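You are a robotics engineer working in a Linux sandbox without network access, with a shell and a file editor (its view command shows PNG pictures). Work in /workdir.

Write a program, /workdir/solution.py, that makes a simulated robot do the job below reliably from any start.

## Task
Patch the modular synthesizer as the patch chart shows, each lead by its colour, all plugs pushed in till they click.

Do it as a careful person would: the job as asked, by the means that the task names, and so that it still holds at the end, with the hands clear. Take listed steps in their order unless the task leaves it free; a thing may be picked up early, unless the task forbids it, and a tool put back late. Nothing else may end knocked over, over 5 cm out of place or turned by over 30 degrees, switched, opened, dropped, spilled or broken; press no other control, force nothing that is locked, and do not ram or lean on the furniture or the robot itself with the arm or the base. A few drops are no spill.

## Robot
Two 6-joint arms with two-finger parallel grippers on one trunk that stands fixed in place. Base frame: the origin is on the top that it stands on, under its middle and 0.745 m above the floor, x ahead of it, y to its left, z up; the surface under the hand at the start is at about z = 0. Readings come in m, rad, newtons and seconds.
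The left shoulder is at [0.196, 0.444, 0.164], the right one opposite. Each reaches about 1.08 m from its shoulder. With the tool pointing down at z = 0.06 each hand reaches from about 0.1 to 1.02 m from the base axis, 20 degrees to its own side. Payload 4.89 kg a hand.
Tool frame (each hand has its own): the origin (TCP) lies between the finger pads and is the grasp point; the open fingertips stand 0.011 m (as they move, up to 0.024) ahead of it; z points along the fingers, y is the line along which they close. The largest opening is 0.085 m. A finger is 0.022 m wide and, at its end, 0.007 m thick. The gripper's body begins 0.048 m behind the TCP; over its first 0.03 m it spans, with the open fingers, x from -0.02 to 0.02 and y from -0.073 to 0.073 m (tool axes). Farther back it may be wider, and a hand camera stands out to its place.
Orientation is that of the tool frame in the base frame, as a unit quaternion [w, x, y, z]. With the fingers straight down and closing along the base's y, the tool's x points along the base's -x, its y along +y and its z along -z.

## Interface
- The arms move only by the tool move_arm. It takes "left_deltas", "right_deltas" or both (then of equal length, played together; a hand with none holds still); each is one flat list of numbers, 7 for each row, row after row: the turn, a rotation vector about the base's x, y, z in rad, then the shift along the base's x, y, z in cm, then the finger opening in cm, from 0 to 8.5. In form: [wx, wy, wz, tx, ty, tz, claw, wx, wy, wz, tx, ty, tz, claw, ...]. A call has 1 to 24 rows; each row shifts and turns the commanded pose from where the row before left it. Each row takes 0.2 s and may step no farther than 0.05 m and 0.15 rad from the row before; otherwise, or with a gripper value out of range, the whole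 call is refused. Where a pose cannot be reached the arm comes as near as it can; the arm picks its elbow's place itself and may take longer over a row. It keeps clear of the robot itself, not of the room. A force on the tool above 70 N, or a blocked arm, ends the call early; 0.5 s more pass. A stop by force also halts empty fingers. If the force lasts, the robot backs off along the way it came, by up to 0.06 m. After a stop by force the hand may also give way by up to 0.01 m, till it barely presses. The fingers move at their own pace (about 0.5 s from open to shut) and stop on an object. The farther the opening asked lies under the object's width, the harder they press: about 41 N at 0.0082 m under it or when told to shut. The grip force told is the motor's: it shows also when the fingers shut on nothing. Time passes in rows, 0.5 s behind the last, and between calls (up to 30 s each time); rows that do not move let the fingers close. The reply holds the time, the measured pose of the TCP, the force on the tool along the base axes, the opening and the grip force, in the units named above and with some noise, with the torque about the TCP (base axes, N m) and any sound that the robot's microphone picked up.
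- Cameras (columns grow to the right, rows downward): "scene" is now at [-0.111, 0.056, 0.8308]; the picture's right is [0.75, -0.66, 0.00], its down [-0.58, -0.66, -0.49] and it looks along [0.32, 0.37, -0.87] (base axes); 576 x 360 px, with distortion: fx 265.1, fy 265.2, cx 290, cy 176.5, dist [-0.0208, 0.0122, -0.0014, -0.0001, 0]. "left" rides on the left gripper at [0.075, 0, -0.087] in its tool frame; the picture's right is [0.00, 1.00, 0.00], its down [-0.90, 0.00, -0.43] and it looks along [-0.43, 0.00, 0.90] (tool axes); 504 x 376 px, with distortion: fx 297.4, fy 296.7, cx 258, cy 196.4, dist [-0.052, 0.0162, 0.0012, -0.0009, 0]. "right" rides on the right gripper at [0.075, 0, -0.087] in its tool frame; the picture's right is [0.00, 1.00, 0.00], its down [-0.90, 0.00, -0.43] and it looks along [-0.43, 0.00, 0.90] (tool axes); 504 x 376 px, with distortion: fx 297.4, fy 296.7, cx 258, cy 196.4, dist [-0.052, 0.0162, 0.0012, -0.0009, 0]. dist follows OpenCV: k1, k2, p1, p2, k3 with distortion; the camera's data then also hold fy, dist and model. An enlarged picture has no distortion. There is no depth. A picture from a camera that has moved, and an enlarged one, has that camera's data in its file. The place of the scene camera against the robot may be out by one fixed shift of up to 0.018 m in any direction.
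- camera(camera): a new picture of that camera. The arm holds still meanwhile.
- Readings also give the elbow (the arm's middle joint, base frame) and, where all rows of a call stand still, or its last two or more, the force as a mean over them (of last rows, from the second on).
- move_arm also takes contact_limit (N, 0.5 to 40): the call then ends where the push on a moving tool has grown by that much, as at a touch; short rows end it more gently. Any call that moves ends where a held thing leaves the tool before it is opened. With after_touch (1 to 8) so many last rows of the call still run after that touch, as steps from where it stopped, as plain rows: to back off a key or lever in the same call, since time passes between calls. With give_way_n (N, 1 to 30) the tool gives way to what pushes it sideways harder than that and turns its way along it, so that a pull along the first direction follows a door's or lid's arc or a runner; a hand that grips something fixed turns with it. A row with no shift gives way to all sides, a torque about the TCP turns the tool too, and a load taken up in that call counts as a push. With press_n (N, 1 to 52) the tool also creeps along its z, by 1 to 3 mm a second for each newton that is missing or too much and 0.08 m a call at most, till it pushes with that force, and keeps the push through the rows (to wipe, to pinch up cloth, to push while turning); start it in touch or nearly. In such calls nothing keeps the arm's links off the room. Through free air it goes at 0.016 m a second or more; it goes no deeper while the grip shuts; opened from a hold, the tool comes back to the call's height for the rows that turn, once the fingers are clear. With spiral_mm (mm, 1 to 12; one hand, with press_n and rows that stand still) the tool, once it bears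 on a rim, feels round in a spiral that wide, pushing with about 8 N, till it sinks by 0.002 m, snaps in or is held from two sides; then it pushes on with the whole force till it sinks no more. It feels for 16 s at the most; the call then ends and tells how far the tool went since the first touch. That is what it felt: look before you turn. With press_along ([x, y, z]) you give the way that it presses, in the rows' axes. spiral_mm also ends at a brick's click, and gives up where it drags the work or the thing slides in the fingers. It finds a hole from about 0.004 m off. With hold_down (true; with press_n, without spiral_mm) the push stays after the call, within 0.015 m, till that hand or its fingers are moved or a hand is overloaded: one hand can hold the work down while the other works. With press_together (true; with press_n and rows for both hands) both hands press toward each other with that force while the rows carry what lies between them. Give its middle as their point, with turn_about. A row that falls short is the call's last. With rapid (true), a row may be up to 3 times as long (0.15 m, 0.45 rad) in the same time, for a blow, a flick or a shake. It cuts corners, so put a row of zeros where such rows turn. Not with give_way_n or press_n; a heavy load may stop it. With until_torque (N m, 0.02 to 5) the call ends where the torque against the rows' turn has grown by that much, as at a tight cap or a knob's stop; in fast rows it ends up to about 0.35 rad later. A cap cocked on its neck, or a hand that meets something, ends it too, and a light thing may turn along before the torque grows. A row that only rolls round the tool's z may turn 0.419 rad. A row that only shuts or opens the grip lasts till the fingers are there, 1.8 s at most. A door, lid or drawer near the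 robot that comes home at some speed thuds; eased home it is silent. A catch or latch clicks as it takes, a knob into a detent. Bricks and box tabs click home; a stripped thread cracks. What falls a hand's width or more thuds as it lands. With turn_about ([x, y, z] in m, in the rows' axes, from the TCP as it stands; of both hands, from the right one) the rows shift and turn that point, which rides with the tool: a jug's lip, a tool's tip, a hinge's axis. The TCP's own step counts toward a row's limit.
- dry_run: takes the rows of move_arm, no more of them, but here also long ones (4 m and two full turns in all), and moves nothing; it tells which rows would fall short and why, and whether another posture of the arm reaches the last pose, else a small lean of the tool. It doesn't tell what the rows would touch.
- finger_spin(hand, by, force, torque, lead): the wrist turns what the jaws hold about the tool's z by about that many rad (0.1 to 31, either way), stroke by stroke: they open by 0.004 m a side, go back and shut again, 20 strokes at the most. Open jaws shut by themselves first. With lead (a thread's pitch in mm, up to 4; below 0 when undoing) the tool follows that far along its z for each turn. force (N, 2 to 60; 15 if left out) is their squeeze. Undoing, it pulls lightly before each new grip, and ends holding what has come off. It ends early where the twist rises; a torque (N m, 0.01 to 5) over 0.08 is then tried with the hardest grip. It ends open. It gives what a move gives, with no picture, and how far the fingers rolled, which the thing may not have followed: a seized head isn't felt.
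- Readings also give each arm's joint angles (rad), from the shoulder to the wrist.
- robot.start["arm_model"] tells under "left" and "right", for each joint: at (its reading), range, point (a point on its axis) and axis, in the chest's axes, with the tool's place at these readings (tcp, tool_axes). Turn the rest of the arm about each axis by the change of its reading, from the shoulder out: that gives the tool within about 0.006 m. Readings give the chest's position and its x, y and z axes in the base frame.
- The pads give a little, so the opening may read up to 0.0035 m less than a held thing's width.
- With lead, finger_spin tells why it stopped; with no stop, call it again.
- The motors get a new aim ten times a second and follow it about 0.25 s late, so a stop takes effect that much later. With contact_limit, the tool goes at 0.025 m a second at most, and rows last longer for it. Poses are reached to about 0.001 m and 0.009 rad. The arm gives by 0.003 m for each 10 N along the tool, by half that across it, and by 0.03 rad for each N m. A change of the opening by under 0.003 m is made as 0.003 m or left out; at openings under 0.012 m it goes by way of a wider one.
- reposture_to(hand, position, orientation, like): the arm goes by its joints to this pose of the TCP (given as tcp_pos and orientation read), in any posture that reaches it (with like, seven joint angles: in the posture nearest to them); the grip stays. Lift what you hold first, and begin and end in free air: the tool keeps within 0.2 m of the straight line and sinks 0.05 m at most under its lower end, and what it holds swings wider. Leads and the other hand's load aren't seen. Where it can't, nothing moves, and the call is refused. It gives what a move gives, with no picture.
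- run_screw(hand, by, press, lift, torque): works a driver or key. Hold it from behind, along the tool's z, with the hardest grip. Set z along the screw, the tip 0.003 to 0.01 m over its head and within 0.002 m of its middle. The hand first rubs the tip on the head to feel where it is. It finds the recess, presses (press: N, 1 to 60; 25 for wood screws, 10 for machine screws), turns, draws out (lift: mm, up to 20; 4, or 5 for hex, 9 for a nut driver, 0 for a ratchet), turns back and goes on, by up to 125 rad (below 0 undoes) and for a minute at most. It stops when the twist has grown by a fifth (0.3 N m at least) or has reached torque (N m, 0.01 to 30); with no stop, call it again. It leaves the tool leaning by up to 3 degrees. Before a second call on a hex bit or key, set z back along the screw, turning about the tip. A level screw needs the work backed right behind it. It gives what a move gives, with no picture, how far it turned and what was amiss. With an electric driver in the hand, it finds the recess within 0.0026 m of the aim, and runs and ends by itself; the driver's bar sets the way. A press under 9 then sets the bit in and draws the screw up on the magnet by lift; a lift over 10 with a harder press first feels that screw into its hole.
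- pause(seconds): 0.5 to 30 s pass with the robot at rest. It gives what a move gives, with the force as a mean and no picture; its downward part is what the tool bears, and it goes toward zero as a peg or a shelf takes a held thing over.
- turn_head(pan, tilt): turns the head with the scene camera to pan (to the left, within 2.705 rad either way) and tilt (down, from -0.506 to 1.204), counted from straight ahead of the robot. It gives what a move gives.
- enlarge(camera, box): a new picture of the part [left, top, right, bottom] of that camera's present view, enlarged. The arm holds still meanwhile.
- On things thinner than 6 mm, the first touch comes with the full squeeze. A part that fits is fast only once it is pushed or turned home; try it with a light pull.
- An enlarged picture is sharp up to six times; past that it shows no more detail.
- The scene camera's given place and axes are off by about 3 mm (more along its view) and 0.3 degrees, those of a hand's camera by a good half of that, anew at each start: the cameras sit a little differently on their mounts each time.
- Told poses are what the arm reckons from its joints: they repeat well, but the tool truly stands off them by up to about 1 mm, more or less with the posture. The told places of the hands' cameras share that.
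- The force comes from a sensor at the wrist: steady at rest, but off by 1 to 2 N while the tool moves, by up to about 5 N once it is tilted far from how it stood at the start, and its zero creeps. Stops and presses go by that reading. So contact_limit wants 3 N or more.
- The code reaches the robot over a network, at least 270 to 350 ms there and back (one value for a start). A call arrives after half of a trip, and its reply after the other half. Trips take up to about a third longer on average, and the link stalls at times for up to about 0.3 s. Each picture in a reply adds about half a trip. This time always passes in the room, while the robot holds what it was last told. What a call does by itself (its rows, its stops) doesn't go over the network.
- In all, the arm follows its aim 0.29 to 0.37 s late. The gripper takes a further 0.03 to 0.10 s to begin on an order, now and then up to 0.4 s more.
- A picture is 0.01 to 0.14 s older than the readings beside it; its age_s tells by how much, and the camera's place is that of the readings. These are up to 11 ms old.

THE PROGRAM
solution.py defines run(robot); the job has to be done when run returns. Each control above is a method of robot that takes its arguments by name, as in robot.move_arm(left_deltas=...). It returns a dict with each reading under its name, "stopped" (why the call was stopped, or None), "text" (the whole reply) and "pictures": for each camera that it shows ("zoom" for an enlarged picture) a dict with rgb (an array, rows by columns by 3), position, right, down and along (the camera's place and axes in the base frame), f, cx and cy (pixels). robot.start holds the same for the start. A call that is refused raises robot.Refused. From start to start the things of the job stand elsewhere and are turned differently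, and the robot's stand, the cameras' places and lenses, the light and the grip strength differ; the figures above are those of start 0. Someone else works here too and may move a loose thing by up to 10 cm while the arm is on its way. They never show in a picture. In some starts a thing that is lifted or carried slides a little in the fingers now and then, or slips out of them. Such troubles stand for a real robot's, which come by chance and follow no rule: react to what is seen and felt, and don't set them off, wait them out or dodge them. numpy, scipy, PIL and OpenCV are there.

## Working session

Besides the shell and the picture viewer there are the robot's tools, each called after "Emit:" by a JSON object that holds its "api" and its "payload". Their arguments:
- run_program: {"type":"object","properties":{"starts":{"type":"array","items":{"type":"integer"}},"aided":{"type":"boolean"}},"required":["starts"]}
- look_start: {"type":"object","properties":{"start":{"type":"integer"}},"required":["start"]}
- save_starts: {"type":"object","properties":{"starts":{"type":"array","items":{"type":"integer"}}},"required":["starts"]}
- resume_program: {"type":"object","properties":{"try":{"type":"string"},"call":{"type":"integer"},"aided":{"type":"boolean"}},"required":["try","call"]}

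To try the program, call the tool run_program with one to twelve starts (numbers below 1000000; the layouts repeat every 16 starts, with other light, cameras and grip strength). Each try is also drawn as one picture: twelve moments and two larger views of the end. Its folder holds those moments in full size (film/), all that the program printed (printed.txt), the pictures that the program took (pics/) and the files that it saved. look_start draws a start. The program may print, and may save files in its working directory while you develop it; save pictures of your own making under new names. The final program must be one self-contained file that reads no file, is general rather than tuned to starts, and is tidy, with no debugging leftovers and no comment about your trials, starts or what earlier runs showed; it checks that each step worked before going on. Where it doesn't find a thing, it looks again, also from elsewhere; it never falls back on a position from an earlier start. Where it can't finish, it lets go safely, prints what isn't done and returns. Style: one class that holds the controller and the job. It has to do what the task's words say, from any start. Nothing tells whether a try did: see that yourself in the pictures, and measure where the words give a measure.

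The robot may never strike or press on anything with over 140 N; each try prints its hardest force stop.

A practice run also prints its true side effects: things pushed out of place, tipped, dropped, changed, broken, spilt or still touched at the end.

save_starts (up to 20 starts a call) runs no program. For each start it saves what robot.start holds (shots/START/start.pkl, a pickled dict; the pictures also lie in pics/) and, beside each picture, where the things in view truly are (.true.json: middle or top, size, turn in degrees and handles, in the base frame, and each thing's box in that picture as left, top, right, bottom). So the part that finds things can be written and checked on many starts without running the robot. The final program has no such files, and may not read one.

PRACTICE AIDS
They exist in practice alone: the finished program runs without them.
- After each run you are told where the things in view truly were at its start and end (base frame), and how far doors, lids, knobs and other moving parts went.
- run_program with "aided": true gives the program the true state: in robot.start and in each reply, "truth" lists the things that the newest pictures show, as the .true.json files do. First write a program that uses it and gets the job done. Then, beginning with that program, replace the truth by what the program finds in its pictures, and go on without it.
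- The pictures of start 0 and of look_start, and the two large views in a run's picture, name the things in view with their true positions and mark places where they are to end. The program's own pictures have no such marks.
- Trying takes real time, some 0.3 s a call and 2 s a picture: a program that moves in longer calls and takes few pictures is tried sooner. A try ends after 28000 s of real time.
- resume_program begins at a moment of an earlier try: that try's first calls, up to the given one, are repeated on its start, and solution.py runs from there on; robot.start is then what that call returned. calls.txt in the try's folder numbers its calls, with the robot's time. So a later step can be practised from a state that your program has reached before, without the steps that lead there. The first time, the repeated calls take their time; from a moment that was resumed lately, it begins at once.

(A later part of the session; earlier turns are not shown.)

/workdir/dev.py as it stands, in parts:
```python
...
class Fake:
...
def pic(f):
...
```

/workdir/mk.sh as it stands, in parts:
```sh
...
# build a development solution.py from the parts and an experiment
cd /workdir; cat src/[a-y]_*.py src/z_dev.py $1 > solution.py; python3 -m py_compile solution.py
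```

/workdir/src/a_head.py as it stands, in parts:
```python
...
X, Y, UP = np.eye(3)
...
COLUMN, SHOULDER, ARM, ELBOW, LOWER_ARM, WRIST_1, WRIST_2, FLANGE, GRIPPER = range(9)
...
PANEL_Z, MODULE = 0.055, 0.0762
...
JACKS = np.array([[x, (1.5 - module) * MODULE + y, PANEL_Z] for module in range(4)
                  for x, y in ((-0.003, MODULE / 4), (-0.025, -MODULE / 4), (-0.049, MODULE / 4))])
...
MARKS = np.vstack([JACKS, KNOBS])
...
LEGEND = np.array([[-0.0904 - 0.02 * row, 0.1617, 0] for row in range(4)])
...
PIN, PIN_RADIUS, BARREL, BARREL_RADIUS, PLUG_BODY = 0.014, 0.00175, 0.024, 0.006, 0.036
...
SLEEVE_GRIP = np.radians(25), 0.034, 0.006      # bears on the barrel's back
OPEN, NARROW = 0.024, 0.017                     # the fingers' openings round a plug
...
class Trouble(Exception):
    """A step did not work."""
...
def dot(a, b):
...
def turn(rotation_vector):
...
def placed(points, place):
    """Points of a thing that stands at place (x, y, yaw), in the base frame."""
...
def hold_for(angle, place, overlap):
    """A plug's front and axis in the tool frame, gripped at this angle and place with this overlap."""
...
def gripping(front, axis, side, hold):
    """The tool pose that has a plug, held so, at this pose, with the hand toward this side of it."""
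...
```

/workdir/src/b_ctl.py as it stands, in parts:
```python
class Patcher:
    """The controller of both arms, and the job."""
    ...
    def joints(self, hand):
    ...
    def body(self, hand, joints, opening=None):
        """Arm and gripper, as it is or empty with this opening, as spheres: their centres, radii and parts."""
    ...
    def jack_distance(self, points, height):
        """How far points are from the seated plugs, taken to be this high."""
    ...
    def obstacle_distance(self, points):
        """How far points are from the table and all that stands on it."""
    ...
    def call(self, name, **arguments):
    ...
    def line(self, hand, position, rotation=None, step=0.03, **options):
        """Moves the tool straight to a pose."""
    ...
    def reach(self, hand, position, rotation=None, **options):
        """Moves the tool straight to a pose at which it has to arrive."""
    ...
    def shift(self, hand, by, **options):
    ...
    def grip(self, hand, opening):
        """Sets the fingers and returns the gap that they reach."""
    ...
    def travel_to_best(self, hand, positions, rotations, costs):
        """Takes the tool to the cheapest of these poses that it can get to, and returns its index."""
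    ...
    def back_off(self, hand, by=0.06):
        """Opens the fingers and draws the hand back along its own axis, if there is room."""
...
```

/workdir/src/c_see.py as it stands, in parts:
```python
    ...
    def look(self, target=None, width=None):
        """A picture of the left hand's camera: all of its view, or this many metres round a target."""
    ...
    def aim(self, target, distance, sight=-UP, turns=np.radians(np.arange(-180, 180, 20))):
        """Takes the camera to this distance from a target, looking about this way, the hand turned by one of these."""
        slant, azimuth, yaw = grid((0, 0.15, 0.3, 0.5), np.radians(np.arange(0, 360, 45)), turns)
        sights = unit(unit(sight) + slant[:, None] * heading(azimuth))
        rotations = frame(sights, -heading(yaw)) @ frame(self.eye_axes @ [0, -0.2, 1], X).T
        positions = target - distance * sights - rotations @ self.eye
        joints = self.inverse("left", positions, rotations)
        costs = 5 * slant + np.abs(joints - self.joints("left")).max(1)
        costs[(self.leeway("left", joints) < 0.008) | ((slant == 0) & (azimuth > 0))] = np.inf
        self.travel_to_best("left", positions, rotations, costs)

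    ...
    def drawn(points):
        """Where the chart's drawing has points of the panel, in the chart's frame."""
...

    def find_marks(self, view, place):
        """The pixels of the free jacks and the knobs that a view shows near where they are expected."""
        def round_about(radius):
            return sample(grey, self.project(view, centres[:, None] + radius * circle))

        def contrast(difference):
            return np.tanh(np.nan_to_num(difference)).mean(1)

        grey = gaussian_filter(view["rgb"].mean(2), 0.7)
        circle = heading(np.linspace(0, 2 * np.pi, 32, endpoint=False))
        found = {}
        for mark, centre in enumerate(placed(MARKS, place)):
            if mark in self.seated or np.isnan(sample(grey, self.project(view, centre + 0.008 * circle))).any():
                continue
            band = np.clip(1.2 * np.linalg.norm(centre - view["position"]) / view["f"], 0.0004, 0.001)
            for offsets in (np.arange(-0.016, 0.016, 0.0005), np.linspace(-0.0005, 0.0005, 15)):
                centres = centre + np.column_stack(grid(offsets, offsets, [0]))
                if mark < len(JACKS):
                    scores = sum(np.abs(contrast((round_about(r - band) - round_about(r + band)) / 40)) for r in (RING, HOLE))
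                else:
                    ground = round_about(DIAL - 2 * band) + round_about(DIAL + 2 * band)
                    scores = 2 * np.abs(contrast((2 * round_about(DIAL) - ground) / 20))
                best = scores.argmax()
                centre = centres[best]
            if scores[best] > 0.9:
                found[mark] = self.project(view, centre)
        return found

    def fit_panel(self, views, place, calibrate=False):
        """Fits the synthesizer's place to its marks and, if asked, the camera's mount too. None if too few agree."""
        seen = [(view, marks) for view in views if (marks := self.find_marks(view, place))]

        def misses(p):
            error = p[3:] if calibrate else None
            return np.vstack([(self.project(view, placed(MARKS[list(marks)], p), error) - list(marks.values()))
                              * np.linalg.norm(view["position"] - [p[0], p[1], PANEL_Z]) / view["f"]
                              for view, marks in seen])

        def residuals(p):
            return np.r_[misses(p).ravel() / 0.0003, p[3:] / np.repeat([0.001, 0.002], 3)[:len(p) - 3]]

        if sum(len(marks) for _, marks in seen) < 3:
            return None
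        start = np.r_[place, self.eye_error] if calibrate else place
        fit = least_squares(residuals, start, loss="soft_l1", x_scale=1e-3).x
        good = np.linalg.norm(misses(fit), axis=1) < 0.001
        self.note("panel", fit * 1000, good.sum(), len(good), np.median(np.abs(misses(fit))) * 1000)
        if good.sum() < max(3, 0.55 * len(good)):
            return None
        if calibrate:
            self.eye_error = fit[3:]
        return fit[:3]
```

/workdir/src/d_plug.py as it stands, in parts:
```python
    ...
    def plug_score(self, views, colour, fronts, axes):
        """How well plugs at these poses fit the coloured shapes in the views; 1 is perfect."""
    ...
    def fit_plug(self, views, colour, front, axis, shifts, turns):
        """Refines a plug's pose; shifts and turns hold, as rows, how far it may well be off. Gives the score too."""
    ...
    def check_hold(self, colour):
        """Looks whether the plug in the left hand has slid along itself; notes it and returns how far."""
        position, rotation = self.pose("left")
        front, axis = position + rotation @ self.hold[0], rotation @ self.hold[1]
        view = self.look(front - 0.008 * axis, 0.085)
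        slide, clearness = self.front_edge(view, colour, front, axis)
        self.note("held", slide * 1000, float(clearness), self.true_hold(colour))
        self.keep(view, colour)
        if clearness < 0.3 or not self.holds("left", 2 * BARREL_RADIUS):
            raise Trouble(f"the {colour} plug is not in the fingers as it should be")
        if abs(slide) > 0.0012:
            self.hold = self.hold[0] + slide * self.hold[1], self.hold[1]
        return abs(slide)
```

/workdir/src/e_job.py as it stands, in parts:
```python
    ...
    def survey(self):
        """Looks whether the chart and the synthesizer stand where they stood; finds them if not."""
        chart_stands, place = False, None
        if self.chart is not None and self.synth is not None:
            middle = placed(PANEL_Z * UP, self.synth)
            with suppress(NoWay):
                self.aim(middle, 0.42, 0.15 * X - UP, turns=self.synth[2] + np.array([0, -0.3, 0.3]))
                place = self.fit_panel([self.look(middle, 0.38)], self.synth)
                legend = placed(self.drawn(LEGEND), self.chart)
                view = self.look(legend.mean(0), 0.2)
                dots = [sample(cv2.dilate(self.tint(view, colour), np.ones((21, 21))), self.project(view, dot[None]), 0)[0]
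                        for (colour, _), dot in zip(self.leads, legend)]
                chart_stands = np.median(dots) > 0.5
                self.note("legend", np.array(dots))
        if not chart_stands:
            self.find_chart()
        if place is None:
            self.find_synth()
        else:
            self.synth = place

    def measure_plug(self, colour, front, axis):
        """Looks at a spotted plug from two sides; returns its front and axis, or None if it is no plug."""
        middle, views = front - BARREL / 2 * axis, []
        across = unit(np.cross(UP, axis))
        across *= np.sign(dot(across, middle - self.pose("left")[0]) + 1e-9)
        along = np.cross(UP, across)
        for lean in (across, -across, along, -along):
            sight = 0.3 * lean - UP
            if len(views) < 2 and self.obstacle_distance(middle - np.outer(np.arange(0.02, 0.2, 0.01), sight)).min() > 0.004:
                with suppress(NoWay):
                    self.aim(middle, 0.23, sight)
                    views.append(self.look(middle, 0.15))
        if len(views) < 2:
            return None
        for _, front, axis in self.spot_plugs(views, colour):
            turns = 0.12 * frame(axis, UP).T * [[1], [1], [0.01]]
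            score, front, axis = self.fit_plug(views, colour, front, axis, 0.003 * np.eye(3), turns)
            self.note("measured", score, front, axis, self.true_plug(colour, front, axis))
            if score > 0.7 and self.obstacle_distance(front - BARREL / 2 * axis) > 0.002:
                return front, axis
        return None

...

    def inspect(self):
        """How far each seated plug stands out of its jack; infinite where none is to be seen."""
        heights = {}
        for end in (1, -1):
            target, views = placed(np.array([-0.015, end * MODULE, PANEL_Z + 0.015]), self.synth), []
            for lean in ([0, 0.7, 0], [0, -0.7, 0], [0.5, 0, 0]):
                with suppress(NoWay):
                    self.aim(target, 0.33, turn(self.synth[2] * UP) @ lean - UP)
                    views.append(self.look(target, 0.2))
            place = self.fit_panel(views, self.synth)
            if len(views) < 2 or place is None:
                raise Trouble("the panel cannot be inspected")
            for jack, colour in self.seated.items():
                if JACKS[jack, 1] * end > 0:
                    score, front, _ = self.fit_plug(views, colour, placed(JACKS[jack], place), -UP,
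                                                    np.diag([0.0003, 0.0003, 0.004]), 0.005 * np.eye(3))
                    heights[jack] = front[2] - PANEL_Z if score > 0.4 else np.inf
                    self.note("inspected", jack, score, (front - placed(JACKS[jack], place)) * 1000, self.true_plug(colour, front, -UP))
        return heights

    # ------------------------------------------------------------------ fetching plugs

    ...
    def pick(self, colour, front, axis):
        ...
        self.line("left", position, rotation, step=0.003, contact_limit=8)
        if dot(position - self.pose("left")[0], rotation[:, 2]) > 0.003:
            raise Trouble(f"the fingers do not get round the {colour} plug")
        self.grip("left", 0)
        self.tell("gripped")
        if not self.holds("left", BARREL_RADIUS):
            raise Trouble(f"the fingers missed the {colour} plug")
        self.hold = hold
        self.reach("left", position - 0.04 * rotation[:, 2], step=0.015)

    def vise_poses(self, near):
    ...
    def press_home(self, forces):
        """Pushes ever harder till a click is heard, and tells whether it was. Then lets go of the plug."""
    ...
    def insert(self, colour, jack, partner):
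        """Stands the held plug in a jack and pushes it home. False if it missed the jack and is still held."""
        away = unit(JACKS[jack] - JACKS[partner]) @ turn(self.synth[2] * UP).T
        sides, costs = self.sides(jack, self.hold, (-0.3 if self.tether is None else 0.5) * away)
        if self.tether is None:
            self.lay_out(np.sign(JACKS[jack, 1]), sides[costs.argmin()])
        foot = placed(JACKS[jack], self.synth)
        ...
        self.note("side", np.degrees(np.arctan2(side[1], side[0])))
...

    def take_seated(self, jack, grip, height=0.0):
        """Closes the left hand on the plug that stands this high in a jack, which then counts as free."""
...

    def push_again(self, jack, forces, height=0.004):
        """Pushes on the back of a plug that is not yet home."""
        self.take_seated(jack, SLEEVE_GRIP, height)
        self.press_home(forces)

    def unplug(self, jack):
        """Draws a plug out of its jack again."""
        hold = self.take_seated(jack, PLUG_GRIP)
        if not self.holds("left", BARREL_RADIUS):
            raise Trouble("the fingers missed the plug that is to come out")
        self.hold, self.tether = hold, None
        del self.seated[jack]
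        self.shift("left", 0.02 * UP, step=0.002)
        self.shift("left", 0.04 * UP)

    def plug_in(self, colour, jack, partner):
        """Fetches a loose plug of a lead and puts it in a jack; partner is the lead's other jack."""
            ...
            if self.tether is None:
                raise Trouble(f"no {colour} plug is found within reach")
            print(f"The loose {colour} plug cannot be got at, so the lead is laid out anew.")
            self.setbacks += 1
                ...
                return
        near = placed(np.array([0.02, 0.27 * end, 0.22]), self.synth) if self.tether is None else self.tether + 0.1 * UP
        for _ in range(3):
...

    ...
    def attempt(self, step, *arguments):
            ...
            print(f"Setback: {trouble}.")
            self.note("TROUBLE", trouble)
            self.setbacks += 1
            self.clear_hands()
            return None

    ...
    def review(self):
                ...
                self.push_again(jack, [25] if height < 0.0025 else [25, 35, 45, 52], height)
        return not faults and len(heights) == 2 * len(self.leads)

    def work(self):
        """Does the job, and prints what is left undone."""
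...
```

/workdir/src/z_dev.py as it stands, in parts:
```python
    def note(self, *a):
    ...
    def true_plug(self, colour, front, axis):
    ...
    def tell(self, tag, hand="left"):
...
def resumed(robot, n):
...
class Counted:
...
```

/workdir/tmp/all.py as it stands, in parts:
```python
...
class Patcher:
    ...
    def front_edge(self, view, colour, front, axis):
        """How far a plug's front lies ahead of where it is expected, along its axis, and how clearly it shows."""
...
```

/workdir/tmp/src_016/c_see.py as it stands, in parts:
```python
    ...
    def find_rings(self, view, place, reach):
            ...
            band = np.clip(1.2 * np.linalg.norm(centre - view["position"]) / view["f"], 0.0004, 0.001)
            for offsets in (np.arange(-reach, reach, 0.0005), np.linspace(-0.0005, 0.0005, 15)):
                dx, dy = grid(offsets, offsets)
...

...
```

```bash
cd /workdir && sed -i 's/not self.holds("left", 2 \* BARREL_RADIUS)/not self.holds("left", BARREL_RADIUS)/' src/d_plug.py && cat > pk.py <<'E'
import sys,glob,json,os
# usage: pk.py run t0 t1 -> pictures taken between those robot times
run,t0,t1=sys.argv[1],float(sys.argv[2]),float(sys.argv[3])
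calls=[l.split() for l in open(f'runs/{run}/calls.txt')]
calls=[c for c in calls if len(c)>3 and c[3] in('enlarge','camera')]
fs=[f for f in sorted(glob.glob(f'runs/{run}/pics/*.png'),key=lambda f:int(os.path.basename(f).split('_')[0])) if not os.path.basename(f).startswith('000')]
calls=calls[-len(fs):]
out=[f for c,f in zip(calls,fs) if t0<=float(c[1])<=t1]
print(' '.join(out))
E
ls runs/020_start6/pics | grep -c png; grep -cE "enlarge|camera" runs/020_start6/calls.txt; head -3 runs/020_start6/calls.txt; python3 pk.py 020_start6 524 600; python3 mont.py tmp/m.png 4 0.75 $(python3 pk.py 020_start6 524 534) $(python3 pk.py 020_start6 586 590) $(python3 pk.py 020_start6 716 730) $(python3 pk.py 020_start6 750 765)
```

```text
623
695
1 1.7 s move_arm
2 3.3 s move_arm
3 3.6 s dry_run
runs/020_start6/pics/371_zoom.png runs/020_start6/pics/372_zoom.png runs/020_start6/pics/375_zoom.png runs/020_start6/pics/379_zoom.png runs/020_start6/pics/382_zoom.png runs/020_start6/pics/385_zoom.png runs/020_start6/pics/394_zoom.png runs/020_start6/pics/409_zoom.png runs/020_start6/pics/410_zoom.png runs/020_start6/pics/413_zoom.png runs/020_start6/pics/416_zoom.png
```

View /workdir/tmp/m.png

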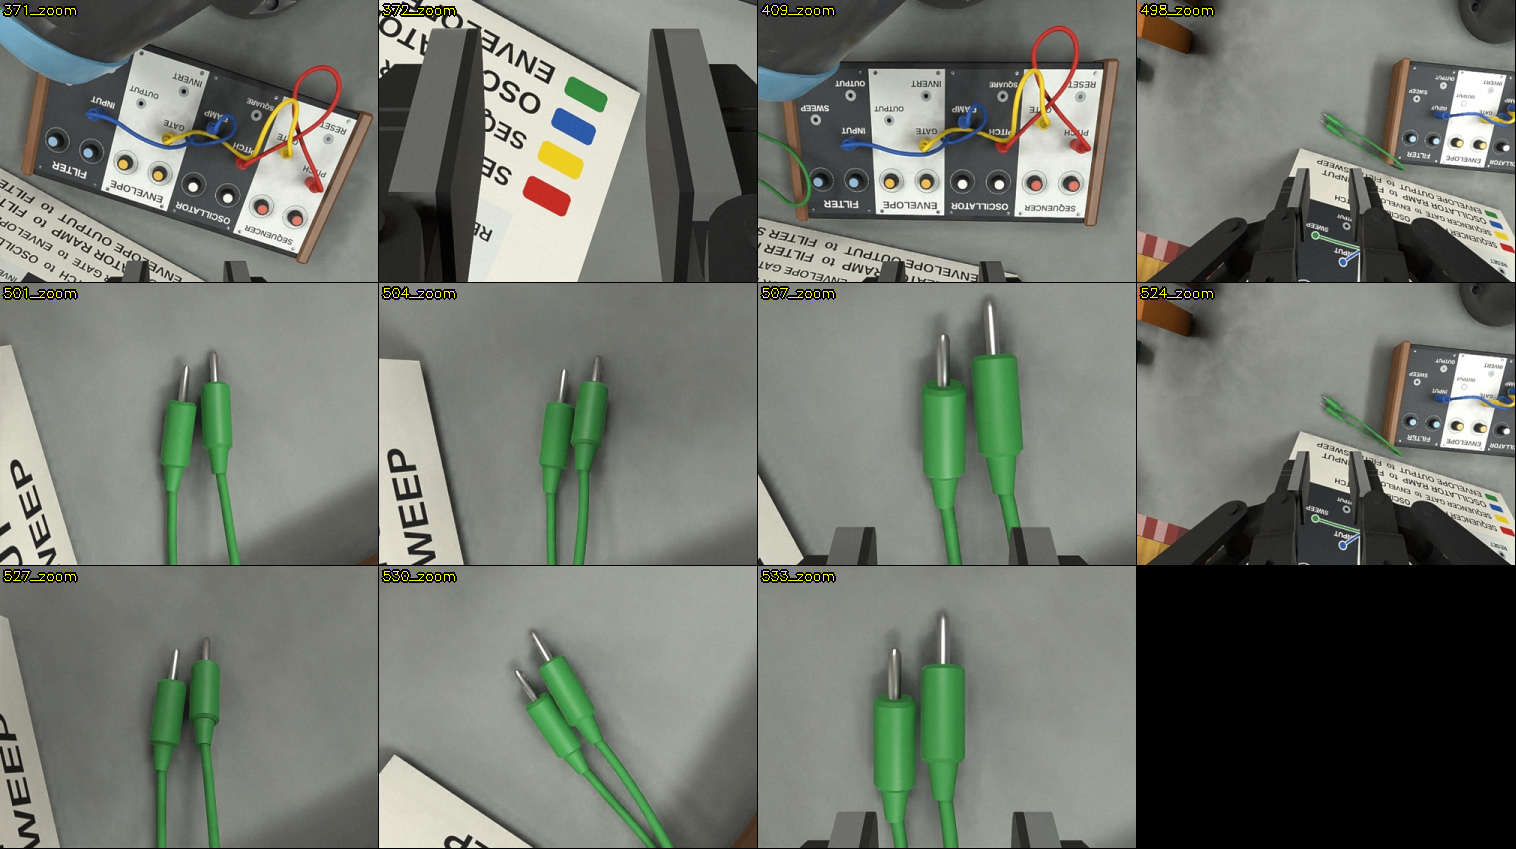

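```bash
cd /workdir && python3 mont.py tmp/m.png 3 1 $(python3 pk.py 020_start6 818 846)
```

```text
(no output)
```

View /workdir/tmp/m.png

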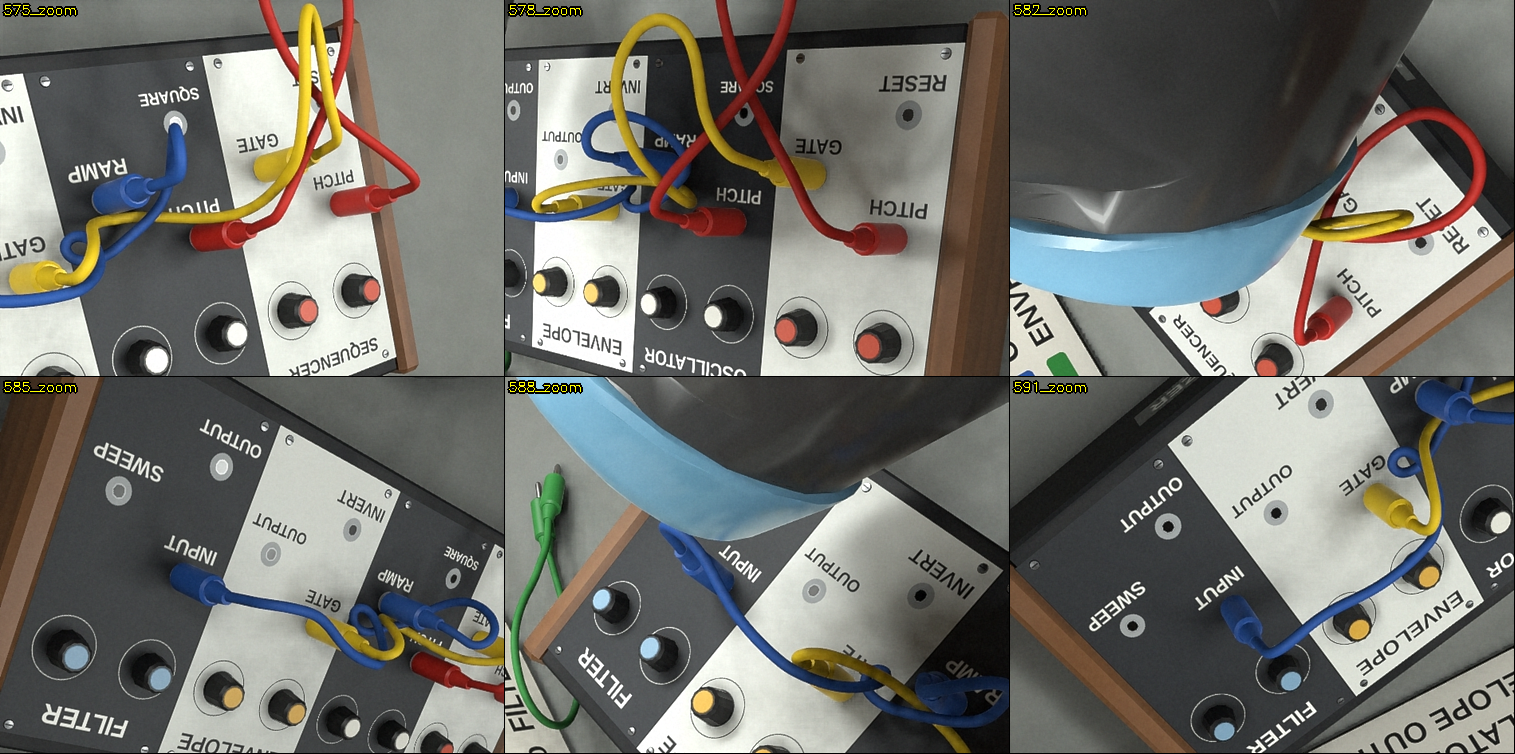

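```bash
cd /workdir && grep -nE "stopped|TROUBLE" runs/020_start6/log.txt | grep -vE "not in the fingers|changed by as much" | cut -c1-220 | head -30; grep -E " (panel|chart) " runs/020_start6/log.txt | awk '{k=$2; v=$3 $4 $5; gsub(/[\[\]]/,"",$0); if(k=="panel"){x=int($3/3)" "int($4/3)} else {x=int($4*200)" "int($5*200)}; if(x!=last[k]) print; last[k]=x}' | cut -c1-70 | head -40
```

```text
40:[734] TROUBLE the fingers do not get round the green plug
48:[769] TROUBLE the fingers do not get round the green plug
56:[804] TROUBLE the fingers do not get round the green plug
82:[921] TROUBLE the left hand was held up
103:[1042] TROUBLE the synthesizer is no longer where it was
136:[1216] TROUBLE the fingers do not get round the yellow plug
206:[1620] TROUBLE the left arm did not arrive (stopped in row 4 (left hand): the held thing left the tool; the commanded pose is now the measured one)
244:[1824] TROUBLE no green plug is found within reach
259:[1900] TROUBLE no green plug is found within reach
276:[1991] TROUBLE no green plug is found within reach
301:[2110] TROUBLE no yellow plug is found within reach
371:[2536] TROUBLE the left arm did not arrive (stopped in row 4 (left hand): the held thing left the tool; the commanded pose is now the measured one)
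499:[3264] TROUBLE the left hand was held up
506:[3290] TROUBLE the left hand was held up
513:[3318] TROUBLE the left hand was held up
520:[3346] TROUBLE the fingers do not get round the red plug
527:[3375] TROUBLE the fingers do not get round the red plug
534:[3402] TROUBLE the left hand was held up
649:[4035] TROUBLE the fingers do not get round the blue plug
656:[4068] TROUBLE the fingers do not get round the blue plug
665:[4106] TROUBLE the fingers missed the green plug
674:[4146] TROUBLE the fingers missed the green plug
682:[4187] TROUBLE the fingers missed the green plug
690:[4227] TROUBLE the fingers missed the green plug
698:[4267] TROUBLE the fingers missed the green plug
706:[4308] TROUBLE the fingers missed the green plug
532 panel 263.3228 469.9367 257.1177 12 13 0.104
593 chart 0.9235 0.5098 0.3969 0.0508 ('red', 0, 3), ('yellow', 1, 6),
1042 panel 248.4846 475.3549 393.6807 0 4 3.8618
1057 panel 229.0451 445.7591 669.6544 1 3 0.8516
1061 chart 0.8646 0.5733 0.4032 0.2497 ('red', 0, 3), ('yellow', 1, 6)
1064 panel 364.3545 264.715  619.1296 16 17 0.1737
1687 panel 364.5825 258.4084 639.174  0 10 5.5328
1691 panel 330.4898 219.6128 270.2874 16 17 0.2549
2219 panel 322.9315 222.1897 108.9517 1 10 1.9148
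2223 panel 312.5591 337.4174  74.7222 17 18 0.1288
```

```bash
cd /workdir && python3 - <<'E'
def sub(f,a,b):
    s=open(f).read(); assert s.count(a)>=1,(f,a); open(f,'w').write(s.replace(a,b,1))
def cut(f,a,b,new=''):
    s=open(f).read(); i=s.index(a); j=s.index(b,i); open(f,'w').write(s[:i]+new+s[j:])
A,B,C,D,J='src/a_head.py','src/b_ctl.py','src/c_see.py','src/d_plug.py','src/e_job.py'
sub(C,'''        costs = 5 * slant + np.abs(joints - self.joints("left")).max(1)
''','''        centres, radii, part = self.body("left", joints)
        arm, thick = centres[:, part < WRIST_1] - target, radii[part < WRIST_1]
        nearest = np.clip(dot(arm, sights[:, None]), -distance, 0)[..., None] * sights[:, None]
        in_sight = np.maximum(0.05 - (np.linalg.norm(arm - nearest, axis=-1) - thick).min(1), 0)
        in_cords = np.maximum(0.05 - (self.jack_distance(arm + target, 0.1) - thick).min(1), 0) if self.seated else 0
        costs = np.nan_to_num(5 * slant + np.abs(joints - self.joints("left")).max(1) + 50 * in_sight + 30 * in_cords)
''')
sub(C,'''    def find_marks(self, view, place):
        """The pixels of the free jacks and the knobs that a view shows near where they are expected."""''','''    def find_marks(self, view, place, marks, reach=0.016):
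        """The pixels of those of these jacks and knobs that a view shows within reach of where they are expected."""''')
sub(C,'''        for mark, centre in enumerate(placed(MARKS, place)):
            if mark in self.seated or np.isnan(''','''        for mark, centre in zip(marks, placed(MARKS[marks], place)):
            if np.isnan(''')
sub(C,'np.arange(-0.016, 0.016, 0.0005)','np.arange(-reach, reach, 0.0005)')
sub(C,'''        seen = [(view, marks) for view in views if (marks := self.find_marks(view, place))]
''','''        free = [mark for mark in range(len(MARKS)) if mark not in self.seated]
        seen = [(view, marks) for view in views if (marks := self.find_marks(view, place, free))]
''')
sub(J,'''                self.aim(middle, 0.42, 0.15 * X - UP, turns=self.synth[2] + np.array([0, -0.3, 0.3]))
                place = self.fit_panel([self.look(middle, 0.38)], self.synth)
                legend = placed(self.drawn(LEGEND), self.chart)
''','''                self.aim(0.5 * (middle + legend.mean(0)), 0.5, 0.1 * X - UP, turns=(0, -0.3, 0.3))
                place = self.fit_panel([self.look(middle, 0.38)], self.synth)
''')
sub(J,'''            middle = placed(PANEL_Z * UP, self.synth)
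''','''            middle, legend = placed(PANEL_Z * UP, self.synth), placed(self.drawn(LEGEND), self.chart)
''')
sub(J,'''            if score > 0.7 and self.obstacle_distance(front - BARREL / 2 * axis) > 0.002:
''','''            in_jack = axis[2] < -0.6 and np.linalg.norm(placed(JACKS, self.synth) - front, axis=1).min() < PIN
            if score > 0.7 and self.obstacle_distance(front - BARREL / 2 * axis) > 0.002 and not in_jack:
''')
cut(J,'    def inspect(self)','    # ------------------------------------------------------------------ fetching','''    def standing_out(self, views, jack):
        """How far the plug in a jack stands out: infinite if the jack is empty, None if the views do not tell."""
        colour, foot = self.seated[jack], placed(JACKS[jack], self.synth)
        fronts = foot + np.outer(np.arange(0, PIN, 0.002), UP)
        scores = [self.plug_score([view], colour, fronts, 0 * fronts - UP).max() for view in views]
        score, front, _ = self.fit_plug([views[k] for k in np.argsort(scores)[-2:]], colour, foot, -UP,
                                        np.diag([0.0003, 0.0003, 0.004]), 0.005 * np.eye(3))
        self.note("inspected", jack, np.array(scores), score, (front - foot) * 1000, self.true_plug(colour, front, -UP))
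        if score > 0.5:
            return front[2] - PANEL_Z
        if max(scores) < 0.5 and sum(bool(self.find_marks(view, self.synth, [jack], 0.001)) for view in views) > 1:
            return np.inf
        return None

    def inspect(self):
        """How far each seated plug stands out of its jack, as far as views from several sides tell."""
        heights = {}
        for end in (1, -1):
            target, views = placed(np.array([-0.015, end * MODULE, PANEL_Z + 0.015]), self.synth), []
            jacks = [jack for jack in self.seated if JACKS[jack, 1] * end > 0]
            for lean in ([0, 0.7, 0], [0.1, -0.7, 0], [-0.5, 0.3, 0], [-0.5, -0.3, 0], [0.4, 0.3, 0]):
                if all(jack in heights for jack in jacks):
                    break
                with suppress(NoWay):
                    self.aim(target, 0.33, turn(self.synth[2] * UP) @ lean - UP)
                    views.append(self.look(target, 0.2))
                place = self.fit_panel(views, self.synth) if len(views) > 2 else None
                if place is not None:
                    self.synth = place
                    heights.update({jack: height for jack in jacks if (height := self.standing_out(views, jack)) is not None})
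        return heights

''')
sub(J,'''        self.reach("left", position - 0.04 * rotation[:, 2], step=0.015)
''','''        if self.shift("left", 0.04 * UP, step=0.005, contact_limit=10)["stopped"]:
            self.line("left", position, step=0.01)
            self.hold = None
            raise Trouble(f"the {colour} plug does not come along")
''')
cut(J,'    def take_seated(self','    def plug_in(self','''    def push_again(self, jack, forces, height=0.004):
        """Pushes on the back of a plug that stands this far out of its jack."""
        colour, hold = self.seated.pop(jack), hold_for(*SLEEVE_GRIP)
        sides, costs = self.sides(jack, hold, 0)
        self.seated[jack] = colour
        positions, rotations = gripping(placed(JACKS[jack] + height * UP, self.synth), -UP, sides, hold)
        k = self.travel_to_best("left", positions - 0.08 * rotations[..., 2], rotations, costs)
        self.reach("left", positions[k], step=0.02, contact_limit=10)
        if self.grip("left", 0) < 0.004:
            raise Trouble(f"the fingers missed the {colour} plug")
        self.tell("took seated")
        self.press_home(forces)

''')
cut(J,'''            if self.tether is None:
                raise Trouble(f"no {colour} plug is found''','        near = placed(np.array([0.02','''            raise Trouble(f"no {colour} plug is found within reach")
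''')
sub(J,'''        return not faults and len(heights) == 2 * len(self.leads)
''','''        return not faults and len(self.seated) == 2 * len(self.leads)
''')
sub(J,'''            self.note("TROUBLE", trouble)
''','''            self.note("TROUBLE", trouble)
            self.cap()
''')
open('src/z_dev.py','a').write('''
class Capped(Exception): pass
def cap(self):
    self.troubles = getattr(self, "troubles", 0) + 1
    try: self.look(); self.call("camera", camera="scene")
    except Trouble: pass
    if self.troubles > CAP or self.state["time"] > 1500: raise Capped
CAP = 3
Patcher.cap = cap
''')
E
cat > exp5.py <<'E'
def run(robot):
    c=Patcher(Counted(robot))
    try: c.work()
    except Capped: print('CAPPED',c.seated)
E
cat > exp7.py <<'E'
def run(robot):
    c=resumed(robot,6); c.__dict__.update(pickle.load(open('/workdir/runs/016_start6/state269.pkl','rb')))
    c.save=lambda:None; c.hold=None; c.claw['right']=OPEN; c.troubles=2
    c.seated[4]='blue'; c.back_off('left',0.08); c.shift('left',0.08*UP)
    try: c.work()
    except Capped: print('CAPPED',c.seated)
E
./mk.sh exp7.py
```

```text
(no output)
```

Emit:
{"api": "resume_program", "payload": {"try": "016_start6", "call": 316, "aided": true}}

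```text
start 6: the program ran to its end; ended at 977 s after 262 calls; force stops 0; side effects: none; picture: runs/021_start6/film.png
truly, at the start (base frame, m): red synthesizer lead middle [0.091, 0.71, 0.003]; red jack plug middle [0.112, 0.804, 0.006], turned 153.0 degrees; yellow synthesizer lead middle [0.346, 0.701, 0.003]; yellow jack plug middle [0.315, 0.793, 0.006], turned -177.0 degrees; yellow jack plug middle [0.367, 0.796, 0.006], turned -176.0 degrees; blue synthesizer lead middle [0.1, 0.186, 0.003]; green synthesizer lead middle [0.343, 0.194, 0.003]; modular synthesizer middle [0.265, 0.47, 0.034], turned -75.0 degrees; patch chart middle [0.512, 0.398, 0.133], turned -88.0 degrees; longest diffuser block middle [0.315, -0.075, 0.048], turned -90.0 degrees; medium diffuser block middle [0.39, -0.15, 0.026], turned -90.0 degrees; long diffuser block middle [0.24, -0.075, 0.037], turned -90.0 degrees; medium diffuser block middle [0.315, -0.15, 0.026], turned -90.0 degrees; long diffuser block middle [0.39, -0.225, 0.037], turned -90.0 degrees; long diffuser block middle [0.24, -0.15, 0.037], turned -90.0 degrees; medium diffuser block middle [0.315, -0.225, 0.026], turned -90.0 degrees
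truly, at the end (base frame, m): red synthesizer lead middle [0.194, 0.548, 0.105]; red jack plug middle [0.246, 0.524, 0.066], turned -141.0 degrees; yellow synthesizer lead middle [0.225, 0.507, 0.103]; yellow jack plug middle [0.215, 0.555, 0.067], turned -124.0 degrees; yellow jack plug middle [0.266, 0.451, 0.066], turned 24.0 degrees; blue synthesizer lead middle [0.253, 0.453, 0.088]; blue jack plug middle [0.235, 0.482, 0.066], turned -85.0 degrees; blue jack plug middle [0.285, 0.377, 0.066], turned -12.0 degrees; green synthesizer lead middle [0.238, 0.406, 0.091]; green jack plug middle [0.254, 0.408, 0.066], turned -81.0 degrees; green jack plug middle [0.273, 0.335, 0.066], turned -27.0 degrees; patch chart middle [0.512, 0.398, 0.133], turned -88.0 degrees; long diffuser block middle [0.39, -0.225, 0.037], turned -90.0 degrees; medium diffuser block middle [0.39, -0.15, 0.026], turned -90.0 degrees; longest diffuser block middle [0.315, -0.075, 0.048], turned -90.0 degrees; medium diffuser block middle [0.315, -0.225, 0.026], turned -90.0 degrees
Not sure: every lead is plugged in, but not every plug was seen to be home.
```

```bash
cd /workdir; cat > lg.sh <<'E'
#!/bin/bash
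# compact log
sed 's/\["stopped in\(.\{50\}\).*/\1/; s/T \[[^]]*\]//; s/true-est//; s/(tool)//' runs/$1/log.txt | cut -c1-${2:-160}
E
chmod +x lg.sh; ./lg.sh 021_start6 | grep -vE "panel|legend" | head -100
```

```text
[524] ===== green 10
[537] spotted [(0.93, [0.271, 0.114, 0.006]), (0.93, [0.317, 0.088, 0.006])]
[543] measured 1.0 [0.3187 0.0894 0.0063] [-0.4511 -0.8924 -0.0112] ('', [0.4, 0.7, -0.4], 'tilt', 90, 89)
[549] pick [90.  0.] 0.0046 True 0.9936 [ 0.2023  0.0524 -0.0441]
[556] gripped [0.3241 0.1009 0.0262] F [-0.8, 1.0, 0.2]  gap 0.0119 36.7 []
[561] vise [0.36 0.2  0.24] [ 0.     -0.9888  0.1494]
[567] held 0.2 0.7637 ('', [0.1, -0.1, 0.4], 'tilt', 100, 99)
[572] vise [0.3608 0.1711 0.2437] F [0.1, 3.0, 0.3]  gap 0.0035 32.0 []
[578] in vise 0.9932 [ 0.439   0.1152 -0.3864] [ 0.1269  0.6071 -0.    ] ('', [0.5, -0.4, -1.3], 'tilt', 99, 99)
[581] regripped [0.3596 0.2338 0.2412] F [-2.6, -1.2, -2.5]  gap 0.0119 37.1 []
[585] held -0.1 0.9002 ('', [-1.2, -0.5, 0.6], 'tilt', 99, 99)
[601] side -24.0
[603] held -1.3 0.5842 ('', [-1.4, 0.3, 1.0], 'tilt', 0, 0)
[605] hover [0.2736 0.3346 0.055 ] ('', [-1.6, -0.6, -2.0], 'tilt', 1, 0)
[608] entered [0.2807 0.3316 0.0983] F [-0.5, -0.1, 0.7]  gap 0.0119 36.6  row 11 (left hand): the force on the tool changed
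[610] pressed 20 {} [0.2808 0.3316 0.0935] F [-2.5, 0.3, 18.8]  gap 0.0119 36.7 []
[613] pressed 30 {} [0.2812 0.3314 0.0877] F [-4.1, 0.0, 27.9]  gap 0.0119 36.4 ['heard: snap']
[615] pressed 4 {} [0.2808 0.3317 0.0877] F [1.6, -0.1, 6.6]  gap 0.0119 36.6 []
[621] ===== green 7
[633] spotted [(0.82, [0.286, 0.22, 0.006])]
[639] measured 0.9977 [0.2876 0.219  0.0059] [ 0.7132 -0.6996 -0.0432] ('', [0.2, 0.3, 0.6], 'tilt', 87, 88)
[646] pick [90.  0.] 0.0046 True 0.9956 [ 0.4373 -0.1142 -0.0389]
[653] gripped [0.279  0.2265 0.0268] F [-0.5, 0.7, 0.6]  gap 0.0119 37.3 []
[660] vise [0.32 0.35 0.24] [ 0.     -0.9888  0.1494]
[665] held -0.2 0.9115 ('', [-0.4, -0.2, 0.0], 'tilt', 99, 98)
[671] vise [0.3196 0.3223 0.2445] F [0.2, 2.5, -1.4]  gap 0.0035 31.9 []
[677] in vise 1.0 [ 1.7223  0.0706 -0.6174] [ 0.1417  3.9418 -0.    ] ('', [0.3, -0.2, -1.1], 'tilt', 99, 102)
[680] regripped [0.3201 0.3866 0.241 ] F [-2.9, -2.0, -2.5]  gap 0.0119 36.1 []
[684] held -0.2 0.881 ('', [-0.8, 0.0, 1.3], 'tilt', 99, 102)
[695] side -30.0
[697] held -1.3 0.7677 ('', [-0.9, 0.3, 0.7], 'tilt', 3, 0)
[699] hover [0.2543 0.4079 0.055 ] ('', [-1.3, 0.1, -1.0], 'tilt', 3, 0)
[701] entered [0.2613 0.4049 0.1022] F [-0.6, -0.5, 1.4]  gap 0.0119 36.4  row 8 (left hand): the force on the tool changed 
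[706] pressed 12 {'spiral_mm': 4} [0.262  0.4045 0.0921] F [-0.5, 0.3, 1.5]  gap 0.0116 37.0 ['the left tool went since the first touch: [0.0005, 0.0001, -0.006
[708] pressed 20 {} [0.2622 0.4048 0.0895] F [-6.3, -0.8, 22.1]  gap 0.0116 36.7 ['heard: snap']
[711] pressed 4 {} [0.262  0.4049 0.0896] F [-2.0, 0.2, 4.8]  gap 0.0116 37.0 []
[736] inspected 0 [0.9268 0.7288 0.8114] 0.8668 [ 0.2302 -0.1837  0.4883] ('', [0.4, 0.6, -0.5], 'tilt', 0, 0)
[736] inspected 3 [0.6232 0.8308 0.625 ] 0.7061 [0.0005 0.0973 0.5914] ('', [0.1, 0.0, -0.6], 'tilt', 0, 0)
[736] inspected 1 [0.6316 0.4888 0.8074] 0.6946 [ 0.2746 -0.2375  0.9339] ('', [-0.2, 0.2, 0.1], 'tilt', 0, 0)
[736] inspected 4 [0.4523 0.8288 0.9534] 0.8359 [-0.3753  0.3606  2.4856] ('', [0.9, 0.2, -0.5], 'tilt', 1, 0)
[747] inspected 6 [0.9241 0.8426 0.5391] 0.8506 [-0.0761  0.3323  0.7513] ('', [0.8, 0.2, -0.8], 'tilt', 0, 0)
[747] inspected 9 [0.7466 0.6178 0.627 ] 0.6827 [ 0.3902 -0.2684  0.9142] ('', [-0.1, 0.5, -0.9], 'tilt', 1, 0)
[747] inspected 10 [0.5838 0.5682 0.6729] 0.6477 [0.1111 0.1891 0.5036] ('', [-0.2, 0.5, -0.5], 'tilt', 1, 0)
[747] inspected 7 [0.592  0.6672 0.3345] 0.6315 [ 0.5013 -0.0349  0.2594] ('', [-0.2, 0.0, -0.3], 'tilt', 1, 0)
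[762] took seated [0.2396 0.488  0.1088] F [-0.9, 0.1, 0.5]  gap 0.0067 36.1 []
[764] pressed 25 {} [0.2404 0.4886 0.1066] F [-2.3, -3.2, 24.6]  gap 0.0067 36.2 []
[767] pressed 4 {} [0.2401 0.4882 0.1068] F [0.4, 1.2, 3.6]  gap 0.0067 36.3 []
[794] inspected 0 [0.9214 0.6923 0.8013] 0.8637 [ 0.1053 -0.3543  0.5283] ('', [0.5, 0.7, -0.5], 'tilt', 0, 0)
[794] inspected 3 [0.6772 0.8286 0.6358] 0.7452 [0.0442 0.1886 0.2963] ('', [0.1, -0.1, -0.3], 'tilt', 0, 0)
[794] inspected 1 [0.5353 0.4819 0.8115] 0.6398 [ 0.1667 -0.3859  0.9913] ('', [-0.0, 0.2, 0.0], 'tilt', 0, 0)
[794] inspected 4 [0.4944 0.7002 0.7193] 0.7162 [0.0864 0.0898 1.408 ] ('', [0.6, 0.4, -1.4], 'tilt', 0, 0)
[806] inspected 6 [0.8978 0.4619 0.5903] 0.7329 [ 0.367  -0.1215  0.6471] ('', [0.3, 0.6, -0.6], 'tilt', 0, 0)
[806] inspected 9 [0.7225 0.625  0.625 ] 0.6659 [ 0.3996 -0.1038  0.5239] ('', [-0.2, 0.3, -0.5], 'tilt', 0, 0)
[806] inspected 10 [0.6009 0.6146 0.6532] 0.6499 [-0.1444  0.3664 -0.1634] ('', [-0.1, 0.3, 0.2], 'tilt', 1, 0)
[806] inspected 7 [0.5539 0.6814 0.3465] 0.6094 [ 0.5922  0.0478 -0.0072] ('', [-0.4, -0.1, 0.0], 'tilt', 1, 0)
[820] took seated [0.2393 0.4873 0.1076] F [-1.0, 0.2, 0.5]  gap 0.0067 36.1 []
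[823] pressed 25 {} [0.2401 0.488  0.1075] F [-4.1, -4.8, 24.4]  gap 0.0067 36.4 []
[825] pressed 4 {} [0.24   0.4878 0.1076] F [-1.4, -0.9, 3.7]  gap 0.0067 35.6 []
[852] inspected 0 [0.8979 0.7318 0.8078] 0.8479 [-0.0274 -0.1107  0.2112] ('', [0.4, 0.6, -0.2], 'tilt', 0, 0)
[852] inspected 3 [0.727  0.8208 0.625 ] 0.745 [-0.0811  0.1113  0.2733] ('', [-0.0, 0.0, -0.3], 'tilt', 0, 0)
[852] inspected 1 [0.5585 0.4881 0.8125] 0.6361 [ 0.0082 -0.1779  0.7387] ('', [-0.1, 0.1, 0.3], 'tilt', 0, 0)
[852] inspected 4 [0.4746 0.702  0.7487] 0.7338 [-0.0228  0.2938  1.5255] ('', [0.4, 0.3, -1.5], 'tilt', 0, 0)
[864] inspected 6 [0.8918 0.4828 0.6013] 0.7222 [ 0.4368 -0.5525  1.3034] ('', [0.2, 1.1, -1.3], 'tilt', 0, 0)
[864] inspected 9 [0.726  0.625  0.6414] 0.681 [ 0.5126 -0.2414  1.0371] ('', [-0.2, 0.5, -1.0], 'tilt', 0, 0)
[864] inspected 10 [0.5866 0.5639 0.6721] 0.6499 [0.4064 0.2323 0.5788] ('', [-0.5, 0.4, -0.6], 'tilt', 1, 0)
[864] inspected 7 [0.502  0.6604 0.3398] 0.6117 [ 0.7016 -0.1665  0.3416] ('', [-0.4, 0.1, -0.3], 'tilt', 1, 0)
[879] took seated [0.24   0.4881 0.1076] F [-0.5, 0.2, 0.7]  gap 0.0065 35.8 []
[882] pressed 25 {} [0.2404 0.4884 0.1075] F [-1.8, -3.3, 27.9]  gap 0.0065 36.1 []
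[884] pressed 4 {} [0.2402 0.4881 0.1075] F [-0.9, -0.2, 3.7]  gap 0.0065 35.8 []
[898] took seated [0.2734 0.4506 0.1084] F [1.4, 0.7, 5.6]  gap 0.0067 28.6 []
[900] pressed 25 {} [0.2753 0.4511 0.1066] F [1.9, -1.0, 22.9]  gap 0.0067 25.3 []
[903] pressed 4 {} [0.2741 0.451  0.1078] F [4.6, 1.1, 4.5]  gap 0.0065 25.1 []
[929] inspected 0 [0.9228 0.7377 0.8114] 0.8634 [ 0.1422 -0.1988  0.3684] ('', [0.3, 0.5, -0.4], 'tilt', 0, 0)
[929] inspected 3 [0.5329 0.8161 0.6267] 0.7182 [-0.1232  0.1     0.4644] ('', [0.0, -0.1, -0.5], 'tilt', 0, 0)
[929] inspected 1 [0.5534 0.5159 0.8125] 0.662 [ 0.0999 -0.2265  0.7887] ('', [-0.1, 0.0, 0.2], 'tilt', 0, 0)
[929] inspected 4 [0.4292 0.6942 0.7738] 0.7045 [-0.0911  0.0478  2.2675] ('', [0.5, 0.4, -2.3], 'tilt', 0, 0)
[940] inspected 9 [0.763  0.6196 0.625 ] 0.6966 [0.2352 0.0694 0.3678] ('', [0.1, 0.1, -0.4], 'tilt', 1, 0)
[940] inspected 10 [0.5777 0.5873 0.6797] 0.6554 [0.0498 0.3665 0.4385] ('', [-0.2, 0.3, -0.4], 'tilt', 1, 0)
[940] inspected 7 [0.5827 0.6543 0.3252] 0.5504 [ 0.514  -0.0888  0.0487] ('', [-0.2, 0.0, -0.0], 'tilt', 1, 0)
[940] inspected 6 [0.8074 0.7639 0.5229] 0.6655 [ 0.0338 -0.0062  0.4861] ('', [-0.3, 0.5, -0.5], 'tilt', 1, 0)
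[955] took seated [0.2399 0.4875 0.108 ] F [-0.2, 0.3, 0.5]  gap 0.0065 35.5 []
[958] pressed 25 {} [0.2401 0.488  0.1079] F [-1.9, -3.8, 27.0]  gap 0.0065 35.6 []
[960] pressed 4 {} [0.24   0.4878 0.1079] F [-0.6, -0.9, 3.5]  gap 0.0065 35.8 []
```

```bash
cd /workdir && cat > tmp/t11.py <<'E'
exec(open('/workdir/dev.py').read())
import subprocess
c=Patcher(Fake(6)); c.__dict__.update(pickle.load(open('runs/016_start6/state369.pkl','rb'))); c.seated[7]='green'
c.note=lambda *a:None
for t0,t1 in ((726,736),(737,747),(784,794),(795,806),(842,852),(853,864),(919,929),(930,940)):
    fs=subprocess.check_output(['python3','pk.py','021_start6',str(t0),str(t1+0.5)],text=True).split()[-3:]
    V=[pic(f) for f in fs]; pl=c.fit_panel(V,c.synth)
    end=1 if t0 in(726,784,842,919) else -1
    for j,col in c.seated.items():
        if JACKS[j,1]*end>0:
            r=[c.front_edge(v,col,placed(JACKS[j],pl),-UP) for v in V]
            print(t0,j,[(round(-s*1000,1),round(float(q),2)) for s,q in r])
    if t0 in(919,930): os.system(f'python3 mont.py tmp/m{t0}.png 3 1 '+' '.join(fs))
os.system('python3 -c "import cv2,numpy as np;cv2.imwrite(\'tmp/m.png\',np.vstack([cv2.imread(\'tmp/m919.png\'),cv2.imread(\'tmp/m930.png\')]))"')
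E
python3 tmp/t11.py | sed 's/np.float64//g'
```

```text
726 0 [((0.5), 0.83), ((1.6), 0.81), ((0.1), 0.85)]
726 3 [((0.9), 0.86), ((0.5), 0.83), ((0.5), 0.81)]
726 1 [((0.9), 0.82), ((1.2), 0.82), ((0.6), 0.84)]
726 4 [((2.9), 0.86), ((1.5), 0.56), ((8.3), 0.36)]
737 6 [((0.3), 0.6), ((14.0), 0.07), ((0.5), 0.77)]
737 9 [((-0.4), 0.84), ((-1.5), 0.83), ((0.4), 0.77)]
737 10 [((1.1), 0.83), ((-0.9), 0.79), ((0.9), 0.83)]
737 7 [((0.5), 0.74), ((1.5), 0.24), ((0.6), 0.78)]
784 0 [((0.5), 0.83), ((1.1), 0.79), ((0.3), 0.79)]
784 3 [((0.8), 0.81), ((0.3), 0.78), ((0.7), 0.79)]
784 1 [((0.8), 0.83), ((0.9), 0.82), ((0.8), 0.81)]
784 4 [((-0.9), 0.8), ((3.9), 0.32), ((6.5), 0.23)]
795 6 [((0.5), 0.46), ((1.7), 0.59), ((0.7), 0.85)]
795 9 [((-0.7), 0.8), ((-1.4), 0.81), ((0.1), 0.82)]
795 10 [((0.6), 0.82), ((-1.1), 0.75), ((0.7), 0.79)]
795 7 [((0.3), 0.71), ((1.0), 0.23), ((0.6), 0.8)]
842 0 [((0.2), 0.79), ((1.3), 0.85)]
842 3 [((0.4), 0.77), ((0.4), 0.86)]
842 1 [((0.5), 0.76), ((1.0), 0.81)]
842 4 [((-1.0), 0.78), ((4.6), 0.33)]
853 6 [((0.6), 0.46), ((3.4), 0.62)]
853 9 [((-0.4), 0.77), ((-1.0), 0.79)]
853 10 [((0.9), 0.78), ((-0.8), 0.75)]
853 7 [((0.5), 0.71), ((2.3), 0.28)]
919 0 [((0.4), 0.8), ((1.2), 0.86), ((0.3), 0.82)]
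919 3 [((0.7), 0.77), ((0.4), 0.86), ((0.6), 0.81)]
919 1 [((0.8), 0.81), ((0.9), 0.83), ((0.7), 0.85)]
919 4 [((-0.9), 0.8), ((4.5), 0.31), ((-10.1), 0.3)]
930 6 [((0.0), 0.47), ((1.7), 0.27)]
930 9 [((0.2), 0.83), ((-2.3), 0.78)]
930 10 [((0.7), 0.82), ((-1.1), 0.75)]
930 7 [((0.5), 0.75), ((1.8), 0.26)]
```

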